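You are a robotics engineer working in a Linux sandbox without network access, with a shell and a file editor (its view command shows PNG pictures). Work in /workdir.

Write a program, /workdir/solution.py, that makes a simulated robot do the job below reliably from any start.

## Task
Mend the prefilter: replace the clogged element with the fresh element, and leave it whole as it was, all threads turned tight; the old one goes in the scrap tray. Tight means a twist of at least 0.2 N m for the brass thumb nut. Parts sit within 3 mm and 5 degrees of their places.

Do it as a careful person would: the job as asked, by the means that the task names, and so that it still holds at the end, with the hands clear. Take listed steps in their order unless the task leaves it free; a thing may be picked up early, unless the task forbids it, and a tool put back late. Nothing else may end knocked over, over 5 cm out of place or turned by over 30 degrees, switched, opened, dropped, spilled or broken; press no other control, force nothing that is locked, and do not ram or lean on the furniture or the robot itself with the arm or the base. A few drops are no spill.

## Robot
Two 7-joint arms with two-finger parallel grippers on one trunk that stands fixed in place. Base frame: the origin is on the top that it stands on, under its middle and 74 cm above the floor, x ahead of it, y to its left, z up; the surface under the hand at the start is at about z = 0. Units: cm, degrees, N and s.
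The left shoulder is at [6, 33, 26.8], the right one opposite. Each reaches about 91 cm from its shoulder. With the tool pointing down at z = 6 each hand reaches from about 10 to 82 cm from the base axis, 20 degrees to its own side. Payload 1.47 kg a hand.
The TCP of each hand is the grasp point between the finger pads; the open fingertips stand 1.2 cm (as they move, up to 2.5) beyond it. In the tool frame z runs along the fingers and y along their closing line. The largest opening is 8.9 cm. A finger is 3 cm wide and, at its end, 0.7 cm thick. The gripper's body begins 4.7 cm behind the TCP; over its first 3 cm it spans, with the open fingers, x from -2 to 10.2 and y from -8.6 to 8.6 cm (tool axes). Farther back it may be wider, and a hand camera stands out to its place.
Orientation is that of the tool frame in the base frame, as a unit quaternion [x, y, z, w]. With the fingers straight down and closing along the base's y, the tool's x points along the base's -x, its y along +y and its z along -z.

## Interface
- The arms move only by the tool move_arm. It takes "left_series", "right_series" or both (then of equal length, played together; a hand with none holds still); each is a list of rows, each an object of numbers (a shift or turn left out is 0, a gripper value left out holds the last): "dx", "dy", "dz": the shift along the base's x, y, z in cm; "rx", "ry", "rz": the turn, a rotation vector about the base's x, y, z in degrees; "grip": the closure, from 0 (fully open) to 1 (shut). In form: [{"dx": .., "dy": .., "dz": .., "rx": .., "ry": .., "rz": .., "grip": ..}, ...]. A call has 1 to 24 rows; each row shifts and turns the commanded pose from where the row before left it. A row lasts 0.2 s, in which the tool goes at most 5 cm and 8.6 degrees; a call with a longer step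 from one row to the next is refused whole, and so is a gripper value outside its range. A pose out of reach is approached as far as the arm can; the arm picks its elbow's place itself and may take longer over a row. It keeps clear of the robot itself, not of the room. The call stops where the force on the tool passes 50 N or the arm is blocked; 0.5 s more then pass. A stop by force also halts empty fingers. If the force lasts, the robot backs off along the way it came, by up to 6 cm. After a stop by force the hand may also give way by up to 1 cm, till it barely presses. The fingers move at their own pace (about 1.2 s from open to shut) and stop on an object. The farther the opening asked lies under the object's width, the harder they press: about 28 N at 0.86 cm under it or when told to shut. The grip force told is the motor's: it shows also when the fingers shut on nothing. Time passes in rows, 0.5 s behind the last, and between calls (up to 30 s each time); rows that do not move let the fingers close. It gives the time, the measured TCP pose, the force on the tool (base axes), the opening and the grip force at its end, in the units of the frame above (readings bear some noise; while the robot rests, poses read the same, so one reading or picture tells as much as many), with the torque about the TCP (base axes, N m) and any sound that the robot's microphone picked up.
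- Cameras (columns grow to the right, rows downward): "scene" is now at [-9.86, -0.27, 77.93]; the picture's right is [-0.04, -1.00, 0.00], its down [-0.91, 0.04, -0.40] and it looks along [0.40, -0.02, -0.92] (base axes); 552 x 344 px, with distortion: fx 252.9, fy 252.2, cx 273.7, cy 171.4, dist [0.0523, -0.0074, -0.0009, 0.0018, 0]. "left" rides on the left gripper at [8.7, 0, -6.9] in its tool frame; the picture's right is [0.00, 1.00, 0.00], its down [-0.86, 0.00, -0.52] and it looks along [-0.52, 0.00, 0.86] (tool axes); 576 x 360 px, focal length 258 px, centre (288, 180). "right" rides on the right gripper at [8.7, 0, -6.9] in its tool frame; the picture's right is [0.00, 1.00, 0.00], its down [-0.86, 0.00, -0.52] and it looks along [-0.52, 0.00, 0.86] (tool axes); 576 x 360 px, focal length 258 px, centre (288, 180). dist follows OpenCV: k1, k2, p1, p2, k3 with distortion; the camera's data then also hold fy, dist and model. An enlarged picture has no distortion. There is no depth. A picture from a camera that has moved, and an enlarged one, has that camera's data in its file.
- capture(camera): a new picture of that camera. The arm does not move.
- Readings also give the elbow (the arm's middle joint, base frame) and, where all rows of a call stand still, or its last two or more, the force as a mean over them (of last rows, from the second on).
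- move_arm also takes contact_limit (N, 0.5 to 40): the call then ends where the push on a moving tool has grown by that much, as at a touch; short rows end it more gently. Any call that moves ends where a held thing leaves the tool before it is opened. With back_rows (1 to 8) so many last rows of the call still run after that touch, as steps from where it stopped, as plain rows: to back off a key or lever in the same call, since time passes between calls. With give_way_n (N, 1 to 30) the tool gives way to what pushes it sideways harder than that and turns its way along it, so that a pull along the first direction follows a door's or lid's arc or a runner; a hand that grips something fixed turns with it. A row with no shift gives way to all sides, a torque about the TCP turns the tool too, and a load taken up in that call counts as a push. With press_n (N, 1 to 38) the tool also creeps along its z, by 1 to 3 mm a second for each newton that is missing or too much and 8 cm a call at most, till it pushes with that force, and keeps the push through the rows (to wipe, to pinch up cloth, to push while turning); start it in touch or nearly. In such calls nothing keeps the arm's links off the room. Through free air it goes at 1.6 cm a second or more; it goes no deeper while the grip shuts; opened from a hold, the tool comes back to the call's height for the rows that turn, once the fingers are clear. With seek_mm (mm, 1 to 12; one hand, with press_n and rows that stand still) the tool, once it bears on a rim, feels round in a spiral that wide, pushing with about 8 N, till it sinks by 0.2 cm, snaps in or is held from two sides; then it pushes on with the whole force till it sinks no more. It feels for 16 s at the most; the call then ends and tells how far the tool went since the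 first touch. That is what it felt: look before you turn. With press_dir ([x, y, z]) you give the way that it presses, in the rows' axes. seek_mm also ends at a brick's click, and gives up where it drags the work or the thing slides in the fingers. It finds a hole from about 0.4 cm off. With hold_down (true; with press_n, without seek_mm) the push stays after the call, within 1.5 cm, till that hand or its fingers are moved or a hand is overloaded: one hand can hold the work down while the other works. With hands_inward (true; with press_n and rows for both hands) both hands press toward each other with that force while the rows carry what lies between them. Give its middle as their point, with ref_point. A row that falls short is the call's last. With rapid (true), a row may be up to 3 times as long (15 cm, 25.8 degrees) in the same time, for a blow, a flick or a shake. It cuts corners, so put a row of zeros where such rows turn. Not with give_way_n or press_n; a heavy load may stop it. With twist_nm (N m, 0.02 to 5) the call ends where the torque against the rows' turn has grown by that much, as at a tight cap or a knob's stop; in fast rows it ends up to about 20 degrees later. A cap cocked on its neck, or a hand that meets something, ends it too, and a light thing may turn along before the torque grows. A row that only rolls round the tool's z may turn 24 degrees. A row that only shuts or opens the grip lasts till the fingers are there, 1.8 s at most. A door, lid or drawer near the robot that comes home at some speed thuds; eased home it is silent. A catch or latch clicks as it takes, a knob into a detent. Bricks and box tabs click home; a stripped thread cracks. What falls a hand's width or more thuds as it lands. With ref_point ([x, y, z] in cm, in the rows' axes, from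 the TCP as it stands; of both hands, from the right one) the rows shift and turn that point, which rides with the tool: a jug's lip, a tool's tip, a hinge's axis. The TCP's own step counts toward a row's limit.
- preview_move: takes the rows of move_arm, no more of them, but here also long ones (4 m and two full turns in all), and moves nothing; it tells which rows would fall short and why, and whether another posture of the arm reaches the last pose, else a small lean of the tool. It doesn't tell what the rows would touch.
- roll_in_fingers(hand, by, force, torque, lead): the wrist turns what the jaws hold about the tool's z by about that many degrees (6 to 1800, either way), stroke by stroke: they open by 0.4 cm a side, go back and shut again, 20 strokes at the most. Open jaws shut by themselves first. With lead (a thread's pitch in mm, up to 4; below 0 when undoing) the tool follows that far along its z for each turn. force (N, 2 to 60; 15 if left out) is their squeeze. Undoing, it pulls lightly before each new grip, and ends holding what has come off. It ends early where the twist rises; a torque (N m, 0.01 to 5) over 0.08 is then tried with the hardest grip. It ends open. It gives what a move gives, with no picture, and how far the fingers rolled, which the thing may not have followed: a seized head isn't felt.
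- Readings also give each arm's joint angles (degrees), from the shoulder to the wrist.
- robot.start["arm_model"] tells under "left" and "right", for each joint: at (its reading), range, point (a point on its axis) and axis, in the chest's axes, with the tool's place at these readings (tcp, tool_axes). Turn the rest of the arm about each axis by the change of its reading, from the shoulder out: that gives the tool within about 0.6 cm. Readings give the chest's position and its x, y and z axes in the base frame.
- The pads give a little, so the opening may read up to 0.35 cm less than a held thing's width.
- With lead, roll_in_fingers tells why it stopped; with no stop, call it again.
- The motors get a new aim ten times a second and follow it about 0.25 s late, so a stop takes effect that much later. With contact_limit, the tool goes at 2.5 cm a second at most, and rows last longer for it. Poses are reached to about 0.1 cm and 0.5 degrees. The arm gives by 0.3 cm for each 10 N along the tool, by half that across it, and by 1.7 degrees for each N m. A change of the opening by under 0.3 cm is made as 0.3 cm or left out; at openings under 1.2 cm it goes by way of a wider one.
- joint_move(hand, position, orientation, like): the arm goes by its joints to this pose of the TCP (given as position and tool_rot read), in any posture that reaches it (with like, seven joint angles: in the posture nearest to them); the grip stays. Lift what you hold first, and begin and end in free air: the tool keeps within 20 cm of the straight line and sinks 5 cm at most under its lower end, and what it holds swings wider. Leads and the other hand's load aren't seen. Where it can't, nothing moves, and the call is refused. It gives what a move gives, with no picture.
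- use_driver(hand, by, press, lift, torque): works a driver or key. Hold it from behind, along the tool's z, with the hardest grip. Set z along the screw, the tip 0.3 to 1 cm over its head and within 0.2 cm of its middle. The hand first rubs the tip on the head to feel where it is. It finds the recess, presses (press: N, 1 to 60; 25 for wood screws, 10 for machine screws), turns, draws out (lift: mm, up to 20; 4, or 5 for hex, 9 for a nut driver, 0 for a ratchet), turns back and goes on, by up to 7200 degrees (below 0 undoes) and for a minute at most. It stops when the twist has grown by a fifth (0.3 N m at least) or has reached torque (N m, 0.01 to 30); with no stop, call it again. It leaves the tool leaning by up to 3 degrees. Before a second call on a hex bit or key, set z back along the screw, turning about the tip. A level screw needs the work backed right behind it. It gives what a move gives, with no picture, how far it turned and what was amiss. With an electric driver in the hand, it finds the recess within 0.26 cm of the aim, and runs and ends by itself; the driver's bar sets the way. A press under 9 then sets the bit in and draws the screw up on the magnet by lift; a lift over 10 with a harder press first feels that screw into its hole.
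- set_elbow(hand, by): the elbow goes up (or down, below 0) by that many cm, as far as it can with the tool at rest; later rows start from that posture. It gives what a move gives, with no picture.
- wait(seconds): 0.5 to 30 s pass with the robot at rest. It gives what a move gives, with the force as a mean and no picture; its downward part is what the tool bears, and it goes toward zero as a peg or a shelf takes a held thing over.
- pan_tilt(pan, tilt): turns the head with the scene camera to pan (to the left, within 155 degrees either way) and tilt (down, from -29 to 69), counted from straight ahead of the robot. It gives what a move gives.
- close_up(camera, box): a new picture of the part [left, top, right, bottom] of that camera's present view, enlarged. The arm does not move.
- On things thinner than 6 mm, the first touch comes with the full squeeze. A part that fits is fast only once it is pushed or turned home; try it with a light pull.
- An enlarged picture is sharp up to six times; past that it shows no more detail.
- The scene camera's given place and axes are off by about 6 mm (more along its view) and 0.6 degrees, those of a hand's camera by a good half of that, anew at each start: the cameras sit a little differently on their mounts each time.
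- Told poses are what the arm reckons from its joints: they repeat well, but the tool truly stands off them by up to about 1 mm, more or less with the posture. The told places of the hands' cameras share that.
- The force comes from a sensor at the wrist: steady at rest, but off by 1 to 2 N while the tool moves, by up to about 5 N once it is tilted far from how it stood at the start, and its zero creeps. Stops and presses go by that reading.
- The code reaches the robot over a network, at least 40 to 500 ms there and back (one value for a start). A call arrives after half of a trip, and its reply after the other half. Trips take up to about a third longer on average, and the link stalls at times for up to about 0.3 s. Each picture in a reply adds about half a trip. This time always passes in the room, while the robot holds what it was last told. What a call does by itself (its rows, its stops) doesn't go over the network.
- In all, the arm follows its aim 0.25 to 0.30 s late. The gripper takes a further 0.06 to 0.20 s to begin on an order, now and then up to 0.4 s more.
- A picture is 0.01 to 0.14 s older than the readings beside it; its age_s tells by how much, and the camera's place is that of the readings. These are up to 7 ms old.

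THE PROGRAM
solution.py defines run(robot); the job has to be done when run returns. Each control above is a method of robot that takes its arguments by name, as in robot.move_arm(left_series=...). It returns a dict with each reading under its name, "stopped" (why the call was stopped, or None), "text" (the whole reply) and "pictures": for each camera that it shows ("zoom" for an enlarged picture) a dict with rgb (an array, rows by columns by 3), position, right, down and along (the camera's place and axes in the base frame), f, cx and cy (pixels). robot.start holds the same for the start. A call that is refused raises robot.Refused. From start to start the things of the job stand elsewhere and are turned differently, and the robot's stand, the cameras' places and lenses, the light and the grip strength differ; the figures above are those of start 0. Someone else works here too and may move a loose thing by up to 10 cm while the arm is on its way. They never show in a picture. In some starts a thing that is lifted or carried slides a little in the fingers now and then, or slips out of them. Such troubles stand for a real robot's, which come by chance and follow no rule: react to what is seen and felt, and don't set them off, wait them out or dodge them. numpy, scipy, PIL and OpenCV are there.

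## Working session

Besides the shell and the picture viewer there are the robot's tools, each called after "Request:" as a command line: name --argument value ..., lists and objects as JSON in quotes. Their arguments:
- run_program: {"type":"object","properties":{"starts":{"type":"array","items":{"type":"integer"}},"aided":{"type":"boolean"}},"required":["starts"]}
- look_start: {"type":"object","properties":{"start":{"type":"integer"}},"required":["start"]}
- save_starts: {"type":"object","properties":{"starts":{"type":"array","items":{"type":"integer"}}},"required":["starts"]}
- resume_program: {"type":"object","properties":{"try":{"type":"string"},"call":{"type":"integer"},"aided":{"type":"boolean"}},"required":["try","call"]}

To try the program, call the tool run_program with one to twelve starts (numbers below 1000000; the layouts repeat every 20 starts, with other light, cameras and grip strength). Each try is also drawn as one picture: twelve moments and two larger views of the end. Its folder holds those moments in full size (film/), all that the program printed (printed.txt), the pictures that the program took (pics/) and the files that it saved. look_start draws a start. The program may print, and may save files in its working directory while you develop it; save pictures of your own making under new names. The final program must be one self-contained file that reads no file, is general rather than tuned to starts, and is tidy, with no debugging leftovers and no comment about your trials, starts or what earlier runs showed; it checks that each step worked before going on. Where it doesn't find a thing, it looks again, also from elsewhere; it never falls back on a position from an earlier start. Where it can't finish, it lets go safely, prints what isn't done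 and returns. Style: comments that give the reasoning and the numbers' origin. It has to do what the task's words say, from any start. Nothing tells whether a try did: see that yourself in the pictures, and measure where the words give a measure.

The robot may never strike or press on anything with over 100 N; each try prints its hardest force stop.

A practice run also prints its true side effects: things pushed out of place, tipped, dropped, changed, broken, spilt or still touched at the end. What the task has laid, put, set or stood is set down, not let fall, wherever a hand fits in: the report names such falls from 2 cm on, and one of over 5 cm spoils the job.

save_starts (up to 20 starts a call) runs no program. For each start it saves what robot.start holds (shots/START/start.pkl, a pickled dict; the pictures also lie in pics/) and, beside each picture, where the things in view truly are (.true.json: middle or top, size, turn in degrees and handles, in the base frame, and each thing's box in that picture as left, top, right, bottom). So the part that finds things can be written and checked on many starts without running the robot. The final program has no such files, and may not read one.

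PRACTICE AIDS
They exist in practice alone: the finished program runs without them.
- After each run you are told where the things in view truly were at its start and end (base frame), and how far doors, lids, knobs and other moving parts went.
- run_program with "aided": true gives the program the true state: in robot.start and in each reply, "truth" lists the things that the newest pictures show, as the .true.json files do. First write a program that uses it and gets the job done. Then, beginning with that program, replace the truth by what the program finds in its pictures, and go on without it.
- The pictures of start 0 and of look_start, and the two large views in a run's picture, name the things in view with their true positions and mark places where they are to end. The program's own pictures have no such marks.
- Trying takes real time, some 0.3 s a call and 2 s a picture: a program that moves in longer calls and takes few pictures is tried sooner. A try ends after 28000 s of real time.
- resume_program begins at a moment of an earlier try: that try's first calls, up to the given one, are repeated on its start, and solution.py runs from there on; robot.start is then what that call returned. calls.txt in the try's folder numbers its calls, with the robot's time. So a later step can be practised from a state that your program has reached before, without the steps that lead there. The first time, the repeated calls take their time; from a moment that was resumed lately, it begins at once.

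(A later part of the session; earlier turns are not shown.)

```bash
cd /workdir; sed -n 1,345p dev/e_job.py
```

```text
# ---------------------------------------------------------------- getting about

class Grip(NamedTuple):
    """How a thing is taken. With a `turn` the hand leans back by that much before it sets the thing down."""
    aim: Aim
    part: Part
    turn: float = 0.0
    square: bool = False    # upright, from above and on its middle: fit for putting it into the filter

    width = property(lambda self: 2 * self.part.radius)
    opening = property(lambda self: self.width + 1.8)


class Mover:
    """Moves the right hand, and what it holds, over the table without touching anything."""

    def __init__(self, robot):
        self.robot, self.hand, self.table = robot, Hand(robot, "right"), Table()
        self.load, self.grip = None, None

    def shape(self, opening, lean):
        """Points on the hand and its load, in the tool frame."""
        cargo = [self.grip.aim.local(self.load.hull())] if self.load else []
        return np.vstack([hand_shape(opening, lean), *cargo])

    def rolls(self, xy, angle=0.0, every=15):
        """The values of phi that the wrist allows at xy, at steps from a bearing."""
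        rolls = [self.hand.roll_to(angle + turn, xy) for turn in range(0, 360, every)]
        return [phi for phi in rolls if abs(phi - self.hand.outward(xy)) <= WRIST_RANGE]

    def strain(self, aim, shape, but=()):
        """A cost for a pose: the room that it lacks of 3 cm, and how near it takes the arm to its limits."""
        hand = self.hand
        stretch = max(0.0, apart(aim.carry([0, 0, -WRIST_BACK]), SHOULDER[hand.side]) - 65.0)
        roll = abs(aim.phi - hand.outward(aim.pos))
        return (max(0.0, 3.0 - self.table.room(aim.carry(shape), but)) + 10.0 * hand.cramped(aim) + 0.3 * stretch
                + 0.002 * roll + 0.1 * max(0.0, roll - WRIST_RANGE + 5))

    def route(self, entry, goal):
        """Poses that lead up and across to over `entry`, if the arm can follow them and go on to the goal."""
        hand, table, start = self.hand, self.table, self.hand.pose
        shape = self.shape(max(hand.width, 6.6), max(start.lean, goal.lean))
        to_wall = min(1.0, table.wall_gaps(start.carry(shape)).min() - 0.1)
        detour = Aim(at(Table.MIDDLE, 0), hand.outward(Table.MIDDLE))
        for via in ([], [entry._replace(pos=start.pos)], [start._replace(pos=entry.pos)], [detour]):
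            way = [start, *via, entry]
            passed = [a.toward(b, share).at_height(0) for a, b in zip(way, way[1:]) for share in np.linspace(0, 1, 16)]
            swept = np.vstack([aim.carry(shape) for aim in passed])
            z = max(CRUISE - FINGER_TIP - swept[:, 2].min(), entry.pos[2])
            while table.room(swept + [0, 0, z], ("mast", "shoulders", "walls")) < 1.0:  # the arm minds the robot itself
                z += 2.0
            way = [start.at_height(max(z, start.pos[2]))] + [aim.at_height(z) for aim in way[1:]]
            if (all(abs(aim.phi - hand.outward(aim.pos)) < WRIST_RANGE + 12 for aim in via)
                    and not any(hand.cramped(aim) for aim in [goal, *(aim.at_height(z) for aim in passed[1:])])
                    and table.wall_gaps(swept).min() > to_wall and hand.reaches([*way, entry, goal])):
                return way
        return None

    def go_over(self, goals, opening=None, back=0.0):
        """Go to over the first goal in reach, or over the pose `back` cm behind it; gives its number."""
        hand = self.hand
        for index, goal in enumerate(goals[:16]):
            way = self.route(goal.backed(back), goal)
            if way:
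                LOG("go_over", index, goal, "z", way[-1].pos[2], len(way))
                hand.move(way[0])
                for aim in way[1:]:
                    hand.move(aim, opening)
                if abs(hand.joints[4]) > 10 and abs(goal.lean) < 5:    # the elbow has swung out sideways
                    hand.call("set_elbow", hand=hand.side, by=8)
                return index
        raise OutOfReach("the place is out of reach")

    def lower(self, pos):
        if self.hand.feel(pos, 8.0, 2.0):
            raise Trouble("something is in the hand's way")

    def stand_aside(self):
        """Out of the head camera's view of the table, and in the arm's usual posture."""
        aside = Aim(np.array([30.0, -14.0, 42.0]), self.hand.outward((30.0, -14.0)))
        if np.linalg.norm(self.hand.aim - aside.pos) > 1:
            self.hand.move(self.hand.pose.at_height(max(self.hand.aim[2], Table.TALLEST + 10)))
            self.hand.move(aside)
            self.hand.repose(aside.pos, aside.phi)

    def park_left_arm(self):
        """Swing the idle arm round to the back, in steps that keep it high and clear of the table's things."""
        idle = Hand(self.robot, "left")
        idle.move(Aim(np.array([36.0, 48.0, 36.0]), idle.pose.phi + (-70 if idle.joints[6] > 0 else 90)))
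        idle.repose([11, 82, 32], 85)
        idle.repose([-22, 78, 32], 122)


# ---------------------------------------------------------------- finding things

class Finder(Mover):
    """Measures the filter and the tray, and finds the loose parts wherever and however they lie."""

    def __init__(self, robot):
        super().__init__(robot)
        self.eyes = Eyes(robot, self.hand)
        self.nuts = [Thing(f"{which} nut", NUT, "home") for which in ("first", "second")]
        self.cover, self.old = Thing("cover", COVER, "home"), Thing("clogged element", CLOGGED, "home")
        self.fresh = Thing("fresh element", FRESH, "aside")
        self.things = [*self.nuts, self.cover, self.old, self.fresh]
        self.studs, self.attempt = None, 0

    centre = property(lambda self: np.mean(self.studs, 0))
    axis = property(lambda self: bearing(self.studs[1] - self.studs[0]))
    tray = property(lambda self: self.table.blocks["tray"][0])

    def viewpoint(self, xy, phi, back):
        """A pose `back` cm to the camera's side of xy: the camera looks inward, past the fingers."""
        return Aim(at(xy + back * unit(phi), CRUISE), phi)

    def look_round(self, xy):
        """A wide picture of a place from 26 cm up, or None where the hand cannot get there."""
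        shape = hand_shape(OPEN)
        aims = sorted((self.viewpoint(xy, phi, 8.0) for phi in self.rolls(xy, 25 * self.attempt, 30)),
                      key=lambda aim: self.strain(aim, shape))
        try:
            self.go_over([aim.at_height(26.0) for aim in aims])
        except OutOfReach:
            return None
        return self.eyes.look(at(xy, 0), 19.0)

    def outlooks(self):
        """Pictures to search, each with the middle and half side of its square: by the head, then by the hand."""
        corners = np.array([(-1, -1), (1, -1), (1, 1), (-1, 1)])
        for xy, half in [(Table.MIDDLE, 26.0)] + [(Table.MIDDLE + 18 * corner, 18.0) for corner in corners]:
            self.stand_aside()
            yield self.eyes.overview(at(xy, 0), half + 2), xy, half
        for xy in Table.MIDDLE + 13 * corners:
            view = self.look_round(xy)
            if view:
                yield view, xy, 14.0

    def survey(self):
        self.stand_aside()
        self.robot.pan_tilt(pan=8, tilt=62)
        wide = self.eyes.overview()
        self.table.map_the_rest(wide)
        rough = next((pair for outlook in self.outlooks() for pair in find_nut_pairs(*outlook)), None)
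        if rough is None:
            raise Trouble("the filter is not in sight")
        self.measure_studs(rough)
        shift = at(self.centre - np.mean(rough, 0), 0)   # the hand's camera now tells how far the head's is off
        self.eyes.head_shift += shift
        self.table.note_filter(self.studs)
        for nut, stud in zip(self.nuts, self.studs):
            nut.stand(stud, BAR_TOP)
        for thing in (self.cover, self.old):
            thing.stand(self.centre, SOCKET_FLOOR, self.axis - 90)
        for thing in self.things[:-1]:
            self.table.note(thing)
        self.search_tray()
        self.fresh.pose = next(self.leads(self.fresh), None)
        if self.fresh.pose is None:
            raise Trouble("the fresh element is not in sight")
        self.table.note(self.fresh)
        self.table.map_the_rest(wide.placed(wide.origin + shift, wide.axes))
        LOG("survey", self.centre, self.axis, self.tray, self.fresh.pose, shift)

    def measure_studs(self, studs):
        """The parts fit with 1 mm of play, so the studs and the camera's mount are measured from many rolls."""
        hand, eyes, centre, sightings = self.hand, self.eyes, np.mean(studs, 0), []
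        outward = hand.outward(centre)

        def sight(index, half):
            view = eyes.look(at(studs[index], NUT_TOP), NUT.head.radius + half + 0.4)
            for disc in find_discs(view, studs[index], half, NUT_TOP, NUT.head.radius, 0.55)[:1]:
                sightings.append((index, hand.pos, hand.rot, view.axes @ (at(disc.xy, NUT_TOP) - view.origin)))

        hand.move(Aim(at(centre, 36), outward + 60), OPEN)
        hand.move(hand.pose.at_height(24))
        hand.repose(hand.aim, outward + 60)
        for turn in (60, -30):
            hand.move(Aim(hand.aim, outward + turn))
            sight(0, 3.0)
            sight(1, 3.0)
        if {s[0] for s in sightings} != {0, 1}:
            raise Trouble("the nuts are not where the head saw them")
        studs, miss = eyes.calibrate(sightings, studs)
        for index, turns in enumerate([(-55, 25, 105), (105, 25, -55)]):
            for turn in turns:
                hand.move(Aim(at(studs[index], 18.0), outward + turn))
                sight(index, 0.8)
        self.studs, miss = eyes.calibrate(sightings, studs)
        LOG("studs", self.studs, miss, len(sightings), eyes.mount, apart(*self.studs))
        if len(sightings) < 7 or miss > 0.12 or abs(apart(*self.studs) - STUD_SPAN) > 0.25:
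            raise Trouble("the sightings of the nuts disagree")

    def search_tray(self, last=None):
        """Note where the tray is; it is looked for round its last place first."""
        near = [] if last is None else [(self.look_round(last), last, 14.0)]
        for view, xy, half in itertools.chain(near, self.outlooks()):
            found = view and find_tray(view, xy, half + 8)
            if found:
                LOG("tray", found)
                return self.table.note_tray(*found)
        raise Trouble("the tray is not in sight")

    def guesses(self, thing, view, xy, half):
        """Poses of the thing that this picture suggests and that no other thing explains, the best first."""
        kind = thing.kind
        found = guess_poses(view, kind, xy, half, 0.0)
        if apart(xy, self.centre) < half + 6:
            window = (self.centre, 6.0) if half > 6 else (xy, half)
            found += [guess for floor in kind.perches for guess in guess_poses(view, kind, *window, floor)]
        others = [t.pose[:3] for t in self.things if t is not thing and t.pose is not None and t.place != "astray"
                  and t.kind.head.colour == kind.head.colour and t.kind is not COVER and kind is not COVER]
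        # Matches on the filter or the robot are mostly by chance, so those in the open are tried first.
        found = [(score - 0.1 * (self.table.room(at(pose, 0)[None], (thing.name, "tray")) < 0), pose)
                 for score, pose in found
                 if score > 0.33 and all(apart(pose, view.cast(other, pose[2])) > 1.5 for other in others)]
        LOG("  guesses", thing.name, half, [(s, p[:5].round(1)) for s, p in sorted(found, key=lambda f: -f[0])[:3]])
        return [pose for _, pose in sorted(found, key=lambda f: -f[0])]

    def leads(self, thing):
        """Poses worth a close look: its last one, then those seen round there, then those seen anywhere."""
        near, tried = [], []
        if thing.pose is not None:
            if thing.place != "astray":
                yield thing.pose
            near = [(self.look_round(thing.xy), thing.xy, 14.0)]
        for view, xy, half in itertools.chain(near, self.outlooks()):
            spent = len(tried)
            for pose in self.guesses(thing, view, xy, half) if view else []:
                if len(tried) < spent + 2 and all(apart(pose, other) > 3 for other in tried):
                    tried.append(pose)
                    yield pose

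    def examine(self, thing, lead):
        """Look at a place from two sides; gives the best score and pose for the thing there."""
        kind, xy, shape = thing.kind, lead[:2], hand_shape(self.hand.width)
        starts = self.hand.outward(xy) + np.arange(-100, 0, 20) + 7 * (self.attempt % 3)
        pairs = [[self.viewpoint(xy, phi + turn, 4.0) for turn in (0, 105)] for phi in starts]
        pair = min(pairs, key=lambda pair: max(self.strain(aim, shape) for aim in pair))
        views, half = [], 2.0 + 0.2 * kind.size
        for aim in sorted(pair, key=lambda aim: abs(aim.phi - self.hand.pose.phi)):
            try:
                self.go_over([aim, aim._replace(pos=at(xy, CRUISE)), aim.at_height(26.0)])
            except OutOfReach:
                return 0.0, lead
            views.append(self.eyes.look(lead[:3], half + 1.1 * kind.size + 1.0))
        fits = [refine_pose(order, kind, pose) for order in (views, views[::-1])
                for pose in self.guesses(thing, order[0], xy, half)[:4]]
        score, pose = max(fits, key=lambda fit: fit[0], default=(0.0, lead))
        LOG("examine", thing.name, score, pose, [(s, round(p[4])) for s, p in sorted(fits, key=lambda f: -f[0])[1:]], TRUTH(thing, xy))
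        return score, pose

    def locate(self, thing):
        """A true match scores 0.55 to 0.85, a chance one up to 0.55: a middling one counts only if none is better."""
        self.table.blocks.pop(thing.name, None)
        best = (0.0, None)
        for count, lead in enumerate(self.leads(thing)):
            fit = self.examine(thing, lead)
            if fit[0] > 0.45 and apart(fit[1], lead) > 1.5:     # at the window's edge only a part may have matched
                fit = self.examine(thing, fit[1])
            best = max(best, fit, key=lambda fit: fit[0])
            if best[0] > max(0.6 - 0.03 * count, 0.5):
                break
        if best[0] < 0.5:
            raise Trouble(f"the {thing.name} is not in sight")
        pose = thing.pose = best[1]
        # On the bare table a thing can only rest in a few ways, which is surer than the fit.
        hull, tilt = thing.hull(), min(thing.kind.rests, key=lambda rest: abs(rest - pose[4]))
        alone = self.table.room(hull * [1, 1, 0]) > 0.3
        if alone or (abs(pose[2] - thing.kind.rests[tilt]) < 0.45 and abs(pose[4] - tilt) < 12):
            thing.stand(pose, 0.0, pose[3], tilt)
        self.table.note(thing)


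# ---------------------------------------------------------------- taking and putting

class Handler(Finder):
    """Picks parts up, stands fallen ones up again, sets them down and fits them."""

    # For each way of resting: the hand's lean as it grips, and its turn. At -33 degrees the camera is 1.4 cm
    # over the table, and at 62 the gripper's body is as near to it. What stands on its head is first laid down.
    RIGHTING = {50: [(-15, 50)], 90: [(-33, 90)], 180: [(-33, 90), (-15, 77)]}
    BACK = 5.5      # this far back along the tool, the fingers are clear of any of the parts

    def grips(self, thing, righting):
        """All ways to take the thing, the best first."""
        kind, (angle, tilt) = thing.kind, thing.pose[3:5]
        waist, top, floor = thing.point(kind.waist), thing.point(kind.height), max(thing.hull()[:, 2].min(), 0.0)
        symmetric, options = kind.round and (thing.upright or tilt == 180), []
        if thing.upright:
            square = thing.place == "home" or (floor < 0.01 and tilt == 0)
            options += [(0.0, Grip(Aim(top + [0, 0, kind.above], phi), kind.head, square=square))
                        for phi in self.rolls(top, angle + 90, 15 if kind.round else 180)]
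        for phi in self.rolls(waist, angle, 15 if symmetric or kind is NUT else 180):
            off = 0.0 if symmetric else abs(wrap(phi - angle))
            skew = min(off, 180 - off)
            leans = [(lean, 0) for lean in (0, -25, 25, 45)]    # only to carry it into the open
            if righting and (off < 1 or (tilt == 180 and skew < 1)):
                leans += self.RIGHTING.get(tilt, [])
            for lean, turn in leans:
                cos, sin = abs(unit(lean))
                depth = max(0.8, (floor + 0.2 + FINGER_TIP * cos + FINGER_HALF_WIDTH * sin - waist[2]) / cos)
                under_bar = not kind.round and abs(wrap(lean + (tilt if off < 90 else -tilt))) < 55
                if depth < FINGER_TIP + 0.05 and not under_bar:
                    cost = 0.0 if turn else 1.5 + 0.01 * abs(lean) + 0.3 * (skew > 1)
                    options.append((cost, Grip(Aim(waist, phi, lean).backed(depth), kind.body, turn)))
        but = (thing.name, "tray")
        ranked = sorted(((cost + self.strain(grip.aim, hand_shape(grip.opening, grip.aim.lean), but), grip)
                         for cost, grip in options), key=lambda option: option[0])
        LOG("  grips", [(c, round(g.aim.phi - self.hand.outward(waist)), g.aim.lean, g.turn) for c, g in ranked[:4]])
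        return [grip for _, grip in ranked]

    def centred(self, thing, grip):
        """The grip on an upright thing, corrected by a last, close look at its top."""
        kind, top, phi = thing.kind, thing.point(thing.kind.height), grip.aim.phi
        found = []
        for end in [0] if kind.round else [-STUD_SPAN / 2, STUD_SPAN / 2]:
            guess, radius = top[:2] + end * unit(phi), kind.head.radius if kind.round else HOLE_RADIUS
            view = self.eyes.look(at(guess, top[2]), radius + 1.2)
            found += find_discs(view, guess, 0.8, top[2], radius, 0.5, 0.12 if kind.round else 0.2)[:1]
        LOG("centred", thing.name, top, found)
        if len(found) < 2 - kind.round:
            raise Trouble(f"the {thing.name} is no longer where it was seen")
        if not kind.round:
            phi += wrap(bearing(found[1].xy - found[0].xy) - phi)
        thing.stand(np.mean([disc.xy for disc in found], 0), 0.0, phi - 90)
        return grip._replace(aim=Aim(at(thing.xy, grip.aim.pos[2]), phi))

    def hold(self, thing, grip):
        """Note that the fingers have the thing, if their opening shows it."""
        hand = self.hand
        if not max(1.0, (grip.width - 0.3) * grip.part.soft) < hand.width < grip.width + 0.8:
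            raise Trouble(f"the fingers missed the {thing.name}")
        hand.held, thing.misses = hand.width, 0
        self.load, self.grip = thing, grip._replace(square=grip.square and abs(hand.width - grip.width) < 0.3)
        self.table.blocks.pop(thing.name, None)

    def take(self, thing, righting):
        hand, grips = self.hand, self.grips(thing, righting)
        grips = grips[thing.misses % max(len(grips), 1):]
        measured, thing.misses = thing.place == "home", thing.misses + 1
        grip = grips[self.go_over([g.aim for g in grips], max(g.opening for g in grips) + 1.0, self.BACK)]
        thing.place = "astray" if measured else thing.place
        self.lower(grip.aim.backed(self.BACK - 1.0 * (grip.part is COVER.head)).pos)
        if grip.square and not measured:
```

```bash
cd /workdir; sed -n 346,700p dev/e_job.py
```

```text
            grip = self.centred(thing, grip)
        hand.move(grip.aim.backed(3.0 if grip.square else self.BACK), grip.opening)
        if grip.square:
            hand.settle(grip.aim.backed(3.0))
        if hand.feel(grip.aim.pos, 6.0, 0.35):
            # Next to the plate a fingertip comes to rest on it, up to 1 cm early; the pads still reach the thing.
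            if np.linalg.norm(hand.pos - grip.aim.pos) > 1.0:
                raise Trouble("something is in the fingers' way")
            hand.play([{"dz": 0.2}])
            grip = grip._replace(aim=hand.pose, turn=0.0, square=False)
        hand.grip(grip.width - 0.56 if grip.part.soft else 0.0)     # 16 N on plastic and pleats, else all 28 N
        LOG("grip", thing.name, hand.width, hand.force, grip.square, grip.turn, hand.joints.round())
        self.hold(thing, grip)
        if hand.feel(hand.aim + [0, 0, 3.5], 12.0):
            self.let_go("astray")
            raise Trouble(f"the {thing.name} is caught")

    def let_go(self, place):
        hand, thing, self.load = self.hand, self.load, None
        thing.place = place
        self.table.note(thing)
        hand.grip(self.grip.opening)
        hand.feel(hand.pose.backed(self.BACK).pos, 10.0, 2.0)

    def put_down(self, spots, floor, place):
        """Set the load down at the spot, and with the roll, for which the costs are least."""
        hand, thing, grip, kind = self.hand, self.load, self.grip, self.load.kind
        lean, tilt = grip.aim.lean + grip.turn, min(kind.rests, key=lambda t: abs(thing.pose[4] - grip.turn - t))
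        heading = 0.0 if grip.turn else thing.pose[3] - grip.aim.phi    # of its tilt, from the hand's phi
        shape, middle, empty = self.shape(grip.opening, lean), grip.aim.local(thing.pose[:3]), hand_shape(grip.opening)
        options = []
        for cost, xy in spots:
            for phi in self.rolls(xy, hand.outward(xy)):
                aim = Aim(np.zeros(3), phi, lean)
                aim = aim._replace(pos=at(xy - aim.carry(middle)[:2], floor - aim.carry(shape)[:, 2].min()))
                total, roll = cost + self.strain(aim, shape, ("tray",)), phi - hand.outward(xy)
                if lean > 30 and abs(roll) > 1:     # near the wrist's dead centre it spins, unless it stays in plane
                    total += (0.3 if abs(roll) > 40 else 1.0) + 0.5 * (roll > 0)
                if tilt and place == "aside":       # it should lie so that the next grip can stand it up
                    total += self.strain(Aim(at(xy, 3.0), hand.roll_to(phi + heading, xy), -33.0), empty)
                options.append((total, aim))
        aims = [aim for _, aim in sorted(options, key=lambda option: option[0])]
        aim = aims[self.go_over(aims)]
        self.lower(aim.pos + [0, 0, 1.6])
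        touched = hand.feel(aim.pos - [0, 0, 1.0], 3.0, 0.2)
        LOG("put_down", thing.name, touched, hand.pos[2] - aim.pos[2], aim.phi - hand.outward(aim.pos), lean, hand.joints.round(), min(o[0] for o in options))
        if not touched or hand.pos[2] > aim.pos[2] + 1.2:
            raise Trouble("the table is not where it was expected")
        thing.stand(aim.carry(middle), floor, aim.phi + heading, tilt)
        self.let_go(place)
        if lean:
            self.straighten()

    def straighten(self):
        """After a lean the arm may stand quite differently; bring it back to its usual posture."""
        hand = self.hand
        hand.feel(at(hand.aim, max(hand.aim[2], 12.0)), 10.0, 2.0)
        hand.play(hand.rows([hand.pose.at_height(max(hand.aim[2], 28.0))], 3.0, 7.5))
        hand.repose(hand.aim, hand.pose.phi)

    def park(self):
        self.put_down(self.table.free_spots(self.load), 0.0, "aside")

    def insert(self, xy, foot, rolls, entry, slack):
        """Lower the load from `entry` cm over its seat till it touches, which must be within `slack` of it.

        The play is only about 0.12 cm, so where it lands on a rim the places around are tried. They lie
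        mostly along the fingers' width, since the grip centres a thing the other way.
        """
        hand, kind, shape = self.hand, self.load.kind, hand_shape(self.grip.opening)
        seat = at(xy, foot + kind.height + kind.above)
        aims = sorted((Aim(seat, phi) for phi in rolls), key=lambda aim: self.strain(aim, shape, ("filter",)))
        aim = aims[self.go_over(aims)]
        for peck in [(0, 0), (0.17, 0), (-0.17, 0), (0, 0.15), (0, -0.15), (0.34, 0), (-0.34, 0)]:
            over = Aim(seat + at(np.array(peck) @ axes(aim.phi), entry), aim.phi)
            self.lower(over.pos)
            hand.settle(over)
            touched = hand.feel(at(hand.aim, seat[2] - 0.4), 5.0, 0.2)
            LOG("insert", self.load.name, peck, touched, hand.pos[2] - seat[2], hand.force)
            if touched and hand.pos[2] < seat[2] + slack:
                return
            hand.feel(at(hand.aim, over.pos[2]), 15.0)
        raise Trouble(f"the {self.load.name} does not go in")


# ---------------------------------------------------------------- the nuts

class Threader(Handler):
    """Turns the thumb nuts, stroke by stroke, with the wrist following the thread."""

    NUT_OPENING = 3.6
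    LEAD = PITCH * STROKE / 360     # how far one stroke moves a nut

    def __init__(self, robot):
        super().__init__(robot)
        self.seats = {}     # for each stud, what the camera reads for the height of a tight nut

    def first_roll(self, stud):
        """The phi from which an undoing stroke on this stud has most room."""
        shape, pos = hand_shape(self.NUT_OPENING), at(self.studs[stud], NUT_TOP + NUT.above)
        but = ("studs", *(thing.name for thing in self.things))
        starts = self.hand.outward(pos) + np.arange(-WRIST_RANGE, WRIST_RANGE - STROKE + 1, 7.0)
        return min(starts, key=lambda phi: max(self.strain(Aim(pos, phi + turn), shape, but)
                                               for turn in np.linspace(0, STROKE, 9)))

    def come_to_nut(self, stud, phi):
        aim = Aim(at(self.studs[stud], NUT_TOP + NUT.above), phi)
        self.go_over([aim], self.NUT_OPENING)
        self.lower(aim.pos + [0, 0, 2.8])
        if self.hand.feel(aim.pos, 6.0, 0.35):
            raise Trouble("something is in the fingers' way")

    def nut_rise(self, stud):
        """How far the nut between the open fingers stands over its seat, by its rim's shift along the view."""
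        xy, guess = self.studs[stud], self.hand.pos[2] - NUT.above
        view = self.eyes.look(at(xy, guess), 2.6)
        discs = find_discs(view, xy, 1.0, guess, NUT.head.radius, 0.45)
        if not discs:
            raise Trouble("there is no nut on the stud")
        away = xy - view.origin[:2]
        share = (discs[0].xy - view.origin[:2]) @ away / (away @ away)
        top = view.origin[2] - (view.origin[2] - guess) / share
        return top - self.seats.setdefault(stud, top)

    def roll(self, angle, pitch):
        count = max(1, math.ceil(abs(angle) / 23.01))
        return [{"rz": angle / count, "dz": pitch * angle / count / 360}] * count

    def stroke(self, stud, rise, phi, angle, pitch=PITCH, after=()):
        """Swing the open fingers back to phi, shut them on the nut and turn it."""
        hand, aim = self.hand, Aim(at(self.studs[stud], NUT_TOP + NUT.above + rise), phi)
        back = phi - hand.pose.phi
        if hand.width < self.NUT_OPENING - 0.4 or abs(back) > 2:
            relax = {"dz": float(min(0.0, aim.pos[2] - hand.aim[2]))}
            hand.play([relax, {"grip": closure(self.NUT_OPENING)}, *self.roll(back, 0.0)])
        trim = as_row(aim.pos - hand.pos, aim.rot * hand.rot.inv())
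        if hand.play([trim, {"grip": 1.0}, *self.roll(angle, pitch), *after]):
            raise Trouble("the nut could not be turned")
        if abs(hand.width - 2 * NUT.head.radius) > 0.3:
            raise Trouble("the fingers missed the nut")

    def unscrew(self, nut, stud):
        """After each stroke the hand rises 0.3 cm: the thread pulls back with 3 to 7 N, a free nut does not."""
        hand, phi, nut.place = self.hand, self.first_roll(stud), "astray"
        self.come_to_nut(stud, phi + STROKE)
        rise, unloaded = self.nut_rise(stud), hand.force[2]
        for count in range(24):     # the thread holds for some 14 strokes
            self.stroke(stud, min(rise + count * self.LEAD, 0.8), phi, STROKE, after=[{"dz": 0.3}, {}, {}, {}])
            if hand.force[2] > unloaded - 2.5 and not hand.feel(at(hand.aim, STUD_TOP + 3.6), 6.0, 0.2):
                LOG("unscrewed", count + 1, rise, hand.width)
                nut.stand(hand.aim, hand.aim[2] - NUT.above - NUT.height)
                return self.hold(nut, Grip(hand.pose, NUT.head, square=True))
        raise Trouble("the nut does not come off")

    def run_down(self, stud):
        """Start the nut in the hand on its stud and turn it down to just over its seat.

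        The thread begins 0.65 cm over the seat; a nut that lands on the stud's end stops at 1.0 or more.
        """
        hand, nut, phi = self.hand, self.load, self.first_roll(stud) + STROKE
        self.insert(self.studs[stud], BAR_TOP, [phi], 2.2, 0.88)
        hand.play([{"dz": -0.08}, *self.roll(-STROKE, PITCH)])
        self.load, nut.place = None, "astray"
        nut.stand(self.studs[stud], BAR_TOP)
        before = math.inf
        while True:
            hand.grip(self.NUT_OPENING)
            rise = self.nut_rise(stud)
            LOG("rise", rise)
            if rise < 0.04 or rise > before - 0.04:
                break
            before, angle = rise, min(360 * (rise - 0.025) / PITCH, 4 * STROKE)
            count = math.ceil(angle / STROKE)
            for k in range(count):
                self.stroke(stud, rise - k * self.LEAD, phi, -angle / count)
        if abs(rise) > 0.15:
            raise Trouble("the nut does not run down to its seat")
        nut.place = "home"
        self.table.note(nut)

    def twist(self, stud):
        """Turn the nut on till the pads slip round it; gives the twist that it then bears.

        The twist swings as the pads pass over the knurls, so it is read through one knurl's 30 degrees.
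        """
        hand, phi = self.hand, self.first_roll(stud) + STROKE
        self.come_to_nut(stud, phi)
        zero, twists = hand.read("ft_torque")[2], []
        self.stroke(stud, 0.0, phi, 40 - STROKE, pitch=0.0)
        for _ in range(10):
            hand.play([{"rz": -3.0}])
            twists.append(hand.read("ft_torque")[2] - zero)
        hand.grip(self.NUT_OPENING)
        rise = self.nut_rise(stud)
        LOG("twist", stud, zero, np.array(twists), np.mean(sorted(twists)[-3:]), rise)
        if abs(rise) > 0.15:
            raise Trouble("a nut is not on its seat")
        return float(np.mean(sorted(twists)[-3:]))


# ---------------------------------------------------------------- the job

class Job(Threader):
    """The steps. Each can be repeated after any mishap, since it starts from where its part then is."""

    ATTEMPTS = 12

    def lift(self, thing, righting=True):
        if thing.place != "home":
            self.locate(thing)
        studs = [k for k, xy in enumerate(self.studs) if apart(thing.xy, xy) < 0.6 and thing.pose[2] > BAR_TOP]
        if thing.kind is NUT and studs:
            self.unscrew(thing, studs[0])
        else:
            self.take(thing, righting)

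    def put_aside(self, thing):
        if thing.place != "aside":
            self.lift(thing)
            self.park()

    def fetch(self, thing):
        """Get a square grip on the thing. From standing on its head in a corner, that takes three regrips."""
        for _ in range(5):
            self.lift(thing)
            if self.grip.square:
                return
            self.park()
        raise Trouble(f"the {thing.name} does not stand up")

    def scrap(self):
        old = self.old
        if old.place != "tray":
            self.lift(old, righting=False)
            self.search_tray(self.tray.xy)
            tray = self.tray
            spots = [(0.3 * math.hypot(*shift), tray.xy + np.array(shift) @ axes(tray.angle))
                     for shift in itertools.product((0, -1.5, 1.5, -3, 3), (0, -1.2, 1.2))]
            self.put_down(spots, TRAY_FLOOR, "tray")
        self.search_tray(self.tray.xy)
        self.locate(old)
        if self.tray.gap(old.hull() * [1, 1, 0]).max() > 0.3 or old.hull()[:, 2].min() > TRAY_FLOOR + 1.0:
            old.place = "astray"
            raise Trouble("the clogged element is not inside the tray")

    def fit_element(self):
        fresh = self.fresh
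        if fresh.place != "home":
            self.fetch(fresh)
            # On the spigot's end it would stop 1.5 cm high.
            self.insert(self.centre, SOCKET_FLOOR, self.rolls(self.centre), 3.0, 0.7)
            fresh.stand(self.centre, SOCKET_FLOOR)
            self.let_go("home")
        self.locate(fresh)
        if np.linalg.norm(fresh.point(FRESH.height) - at(self.centre, SOCKET_FLOOR + FRESH.height)) > 0.7:
            fresh.place = "astray"
            raise Trouble("the fresh element is not in its socket")

    def fit_cover(self):
        cover = self.cover
        if cover.place == "astray":     # in its fall it may have hit the element
            self.put_aside(cover)
        if self.attempt:
            self.fit_element()
        self.fetch(cover)
        # With its bowl on the socket's lip it would stop 0.5 cm high, on the studs' ends 2.4 cm.
        self.insert(self.centre, SOCKET_FLOOR, self.rolls(self.centre, self.axis, 180), 6.0, 0.3)
        cover.stand(self.centre, SOCKET_FLOOR, self.axis - 90)
        self.let_go("home")

    def fit_nut(self, stud):
        self.fetch(self.nuts[stud])
        self.run_down(stud)

    def tighten(self):
        """Tightening one nut eases the other, so both are tried in turn till both bear over 0.2 N m."""
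        for done in range(6):
            if min([self.twist(stud) for stud in (1, 0)]) > 0.22 and done:
                return
        raise Trouble("the nuts do not get tight")

    def regroup(self):
        """After a mishap: set down what is still held, or else open the fingers and rise."""
        hand = self.hand
        if self.load and hand.held:
            return self.park()
        if self.load:
            self.load.stand(hand.pos, 0.0)
            self.load.place, self.load = "astray", None
        hand.grip(max(hand.width + 1.0, 4.4))
        if hand.aim[2] < CRUISE:
            hand.feel(hand.pose.backed(self.BACK).pos, 10.0, 2.0)
        if abs(hand.pose.lean) > 5:
            self.straighten()

    def persist(self, step):
        """Repeat a step till it works; tells if it has."""
        for self.attempt in range(self.ATTEMPTS):
            try:
                if self.attempt:
                    self.regroup()
                step()
                return True
            except (Trouble, self.robot.Refused) as trouble:
                LOG("TROUBLE", trouble)
                print(f"Trying again: {trouble}")
        return False

    def do(self):
        steps = {
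            "move the left arm away": self.park_left_arm,
            "find the filter, the tray and the fresh element": self.survey,
            "take the first nut off": lambda: self.put_aside(self.nuts[0]),
            "take the second nut off": lambda: self.put_aside(self.nuts[1]),
            "take the cover off": lambda: self.put_aside(self.cover),
            "put the clogged element in the tray": self.scrap,
            "fit the fresh element": self.fit_element,
            "fit the cover": self.fit_cover,
            "fit the first nut": lambda: self.fit_nut(0),
            "fit the second nut": lambda: self.fit_nut(1),
            "tighten the nuts": self.tighten,
            "see that the clogged element is still in the tray": self.scrap,
        }
        left = list(steps)
        while left and self.persist(steps[left[0]]):
            MARK(left[0])
            left.pop(0)
        self.persist(self.regroup)
        self.persist(self.stand_aside)
        print("Not done: " + "; ".join(left) + "." if left else "The filter is mended.")


def run(robot):
    Job(robot).do()
```

```bash
cd /workdir; ls; cat lg.sh; cat show.py; ls runs | tail -8; ls runs/026* | head -40
```

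```text
__pycache__
build.sh
dev
ed.py
lg.sh
mont.py
old
ortho.py
pics
runs
shots
show.py
solution.py
start0
t1.py
t10.py
t2.py
t3.py
t4.py
t5.py
t6.py
t7.py
t8.py
t9.py
tab.py
#!/bin/sh
# lg.sh run-prefix pattern [width]
for d in runs/$1*; do echo "== $d"; grep -E "$2" $d/log.txt | cut -c1-${3:-200}; done
import pickle,sys,numpy as np,cv2
def sheet(ims,cols,out='pics/m.png',w=None):
    if w: ims=[cv2.resize(i,(w,int(i.shape[0]*w/i.shape[1])),interpolation=cv2.INTER_AREA if i.shape[1]>w else cv2.INTER_CUBIC) for i in ims]
    h=max(i.shape[0] for i in ims); w=max(i.shape[1] for i in ims)
    W=np.zeros((h*((len(ims)+cols-1)//cols),w*cols,3),np.uint8)
    for k,i in enumerate(ims):
        if i.ndim==2: i=np.dstack([i]*3)
        W[h*(k//cols):h*(k//cols)+i.shape[0],w*(k%cols):w*(k%cols)+i.shape[1]]=i
    cv2.imwrite(out,W[...,::-1])
def label(i,t):
    i=np.ascontiguousarray(i.copy()); cv2.putText(i,str(t),(3,13),0,.45,(255,255,0),1); return i
def data(run): return pickle.load(open(f'runs/{run}/data.pkl','rb'))
def data(run):
    D=pickle.load(open(f'runs/{run}/data.pkl','rb'))
    for d in D:
        if d[2]['rgb'].ndim<3: d[2]['rgb']=cv2.imdecode(d[2]['rgb'],1)[...,::-1]
    return D
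def load():
    g={}
    for f in 'a_head b_arm c_see d_table e_job'.split(): exec(open(f'/workdir/dev/{f}.py').read(),g)
    np.set_printoptions(suppress=True,precision=2,linewidth=200)
    return {k:v for k,v in g.items() if not k.startswith('__')}

def calibrated(run,g):
    """{call: (View, datum)} of the hand camera, with the mount calibrated as in the run"""
    from scipy.spatial.transform import Rotation as R
    D=[d for d in data(run) if d[1].startswith('right')]
    E=g['Eyes'].__new__(g['Eyes']); v=g['View'](D[0][2]); back=R.from_quat(D[0][4]).inv()
    E.seat=back.apply(v.origin-D[0][3]),back.apply(v.axes); E.mount=np.zeros(6)
    l=[l for l in open(f'runs/{run}/log.txt') if ' studs ' in l][-1]
    import re; studs=[np.array(x.split(),float) for x in re.findall(r'\[(.*?)\]',l)[:2]]
    S=[]
    for d,i in zip(D[:10],(0,1,0,1,0,0,0,1,1,1)):
        v=g['View'](d[2]); c=g['find_discs'](v,studs[i],1.5,13.2,1.29,0.55,0.12)
        if c: S.append((i,np.array(d[3]),R.from_quat(d[4]),v.axes@(g['at'](c[0].xy,13.2)-v.origin)))
    E.calibrate(S,studs); E.calibrate(S,studs)
    return {d[0]:(g['View'](d[2]).placed(*E.camera_pose(np.array(d[3]),R.from_quat(d[4]),E.mount)),d) for d in D}
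025_start0
025_start3
026_start1
026_start10
026_start13
026_start15
026_start16
026_start19
runs/026_start1:
calls.txt
data.pkl
film
film.png
log.txt
pics
printed.txt
solution.py

runs/026_start10:
calls.txt
data.pkl
film
film.png
log.txt
pics
printed.txt
solution.py

runs/026_start13:
calls.txt
data.pkl
film
film.png
log.txt
pics
printed.txt
solution.py

runs/026_start15:
calls.txt
data.pkl
film
film.png
log.txt
pics
printed.txt
solution.py
```

```bash
cd /workdir; cat > fl.sh <<'E'
#!/bin/sh
# fl.sh run from to [width]
awk -v a=${2:-0} -v b=${3:-99999} '$1>=a && $1<=b' runs/$1/log.txt | grep -vE "guesses|\? preview|stops so far| rise |  grips|go_over|centred" | cut -c1-${4:-170}
E
chmod +x fl.sh; ./fl.sh 026_start13
```

```text
   3    7.4 DONE move the left arm away
  30   39.8 studs ([23.12 6.87] [29.89 13.64]) 0.01 10 [-0.23 0.15 -0.06 0.17 0.15 -0.17] 9.58
  35   46.0 tray ([20.61 -6.14] 109.98)
  37   46.0 survey [26.50 10.25] 44.99 ([20.61 -6.14] 0.40 0.00 [6.50 5.00] 109.98) [37.70 16.00 2.50 0.00 0.00 0.00] [0.92 -0.26 0.00]
  37   46.0 DONE find the filter, the tray and the fresh element
  71  150.0 unscrewed 14 0.00 2.61
  76  163.7 put_down first nut True -0.07 15.00 0.02 [28.00 13.00 21.00 141.00 -10.00 27.00 -8.00] -0.91
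  81  172.9 DONE take the first nut off
 115  275.6 unscrewed 14 0.00 2.61
 120  288.8 put_down second nut True 0.02 15.00 0.04 [64.00 46.00 0.00 84.00 -0.00 50.00 -15.00] -1.06
 125  297.7 DONE take the second nut off
 135  309.3 grip cover 2.79 [-0.20 -0.10 0.00] True 0.00 [64.00 9.00 1.00 124.00 -0.00 47.00 20.00]
 141  325.3 put_down cover True 0.07 0.00 0.00 [51.00 6.00 -17.00 136.00 3.00 38.00 -2.00] 0.24
 143  329.3 DONE take the cover off
 154  343.9 grip clogged element 3.15 [0.00 -0.20 0.20] True 0.00 [63.00 13.00 2.00 126.00 -1.00 41.00 5.00]
 159  349.5 tray ([21.21 -5.84] 110.56)
 163  361.4 put_down clogged element True 0.08 -30.00 0.00 [58.00 -9.00 3.00 161.00 1.00 28.00 29.00] 0.26
 169  368.9 tray ([21.28 -5.89] 110.32)
 175  375.0 examine clogged element 0.72 [21.31 -5.87 2.85 5.79 0.00 0.00] ((0.72 0) (0.39 180) (0.37 87) (0.36 78) (0.36 90) (0.35 84) (0.34 73)) (TRUE (21.30 -5.80 2.90
 175  375.0 DONE put the clogged element in the tray
 182  383.7 examine fresh element 0.80 [37.61 15.99 2.50 5.79 1.35 0.00] ((0.79 2) (0.42 73) (0.40 179) (0.39 180) (0.39 78) (0.36 90) (0.36 90)) (TRUE (37.70 16.00 2.50)
 193  400.3 grip fresh element 3.15 [0.20 -0.30 0.00] True 0.00 [47.00 35.00 11.00 100.00 -9.00 46.00 27.00]
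 197  406.5    ! move_arm heard: thud
 197  406.5 INJECT [26.43 10.21 19.55] -0.00
 198  407.9 TROUBLE it slipped out of the fingers
 210  419.3 examine fresh element 0.72 [32.88 19.73 1.43 113.48 88.46 0.00] ((0.72 86) (0.71 90) (0.49 87) (0.49 90) (0.45 12) (0.45 0) (0.33 84)) (TRUE (32.90 19.70 1.60
 221  434.1 grip fresh element 3.15 [0.10 -0.10 -0.10] False 0.00 [52.00 38.00 13.00 97.00 -11.00 46.00 -43.00]
 227  451.3 put_down fresh element True 0.09 89.65 -0.00 [56.00 23.00 24.00 124.00 -16.00 35.00 -78.00] 0.90
 242  467.9 examine fresh element 0.75 [14.55 14.92 1.43 170.88 90.00 0.00] ((0.75 90) (0.53 87) (0.51 96) (0.47 -6) (0.33 78) (0.31 0)) (TRUE (14.60 15.00 1.60) -101.00 
 253  487.4 grip fresh element 3.15 [0.80 -0.30 -1.10] False 90 [81.00 29.00 13.00 116.00 -49.00 56.00 -42.00]
 260  508.7 put_down fresh element True 0.12 -76.30 57 [84.00 52.00 -17.00 86.00 -52.00 61.00 128.00] 1.11
 272  526.2 examine fresh element 0.79 [43.00 18.08 2.58 13.13 0.00 0.00] ((0.79 0) (0.38 73) (0.38 180) (0.37 180) (0.37 90) (0.37 86) (0.37 89)) (TRUE (43.10 18.10 2.50
 283  543.5 grip fresh element 3.12 [0.00 -0.40 0.10] True 0.00 [57.00 43.00 -4.00 85.00 3.00 52.00 9.00]
 293  560.8 insert fresh element (0 0) True 0.05 [0.20 -0.30 0.20]
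 302  571.6 examine fresh element 0.64 [26.43 10.25 6.50 2.90 0.00 0.00] ((0.64 0) (0.44 -4) (0.41 77) (0.39 0) (0.38 78) (0.33 84) (0.29 83)) (TRUE (26.50 10.20 6.50) 50
 302  571.6 DONE fit the fresh element
 308  579.5 examine cover 0.77 [41.58 -9.07 3.63 123.72 0.00 0.00] ((0.77 0) (0.59 90) (0.54 85) (0.33 88) (0.33 90) (0.31 180) (0.28 180)) (TRUE (41.60 -9.10 3.70) -146.
 316  590.6 grip cover 2.79 [0.10 0.10 0.00] True 0.00 [33.00 5.00 1.00 136.00 -0.00 38.00 -0.00]
 327  610.6 insert cover (0 0) True 0.11 [-0.10 -0.10 -1.70]
 329  614.6 DONE fit the cover
 335  620.6 examine first nut 0.82 [32.60 -1.50 0.90 -21.86 0.00 0.00] ((0.82 0) (0.76 10) (0.71 28) (0.70 28) (0.69 55) (0.69 50) (0.64 50)) (TRUE (32.60 -1.50 0.90) -12
 346  637.4 grip first nut 2.55 [-0.10 -0.10 -0.10] True 0.00 [36.00 12.00 13.00 141.00 -7.00 27.00 -14.00]
 356  651.0 insert first nut (0 0) True 0.70 [0.20 -0.20 0.20]
 357  653.7 INJECT [23.11 6.88 14.72] 0.00
 396  740.0 TROUBLE the nut does not run down to its seat
 408  753.9 examine first nut 0.78 [23.12 6.87 12.30 2.91 0.00 0.00] ((0.78 0) (0.66 55) (0.62 50) (0.62 39) (0.62 82) (0.62 95) (0.60 58)) (TRUE (23.10 6.90 12.30) 1.00 
 442  854.5 unscrewed 14 0.00 2.52
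 450  862.6 insert first nut (0 0) True 0.58 [0.30 0.20 -0.40]
 483  940.5 DONE fit the first nut
 492  949.9 examine second nut 0.82 [34.01 23.86 0.83 8.01 0.00 0.00] ((0.81 0) (0.75 17) (0.71 180) (0.71 180) (0.70 28) (0.68 61) (0.64 50)) (TRUE (34.00 23.90 0.90) -9
 504  967.6 grip second nut 2.52 [0.10 0.10 -0.20] True 0.00 [48.00 48.00 21.00 84.00 -20.00 52.00 7.00]
 512  981.1 insert second nut (0 0) True 0.56 [0.10 0.30 0.20]
 513  983.7 INJECT [29.91 13.60 14.51] -0.04
 550 1066.7 DONE fit the second nut
 569 1087.4 twist 1 0.01 [0.09 0.11 0.15 0.16 0.19 0.19 0.19 0.12 0.11 0.06] 0.19 -0.03
 587 1108.9 twist 0 0.01 [-0.02 0.11 0.15 0.24 0.30 0.34 0.25 0.21 0.21 0.19] 0.30 0.01
 605 1131.8 twist 1 0.01 [0.18 0.25 0.36 0.31 0.17 0.21 0.17 0.17 0.13 0.09] 0.31 0.03
 623 1154.9 twist 0 0.01 [0.18 0.08 0.02 0.11 0.22 0.31 0.34 0.20 0.23 0.24] 0.30 -0.01
 623 1154.9 DONE tighten the nuts
 627 1159.0 tray ([21.20 -5.84] 110.56)
 633 1164.9 examine clogged element 0.73 [21.27 -5.88 2.90 -5.79 0.00 0.00] ((0.73 0) (0.39 180) (0.38 76) (0.37 90) (0.37 90) (0.37 90) (0.34 90)) (TRUE (21.30 -5.80 2.9
 633 1164.9 DONE see that the clogged element is still in the tray
```

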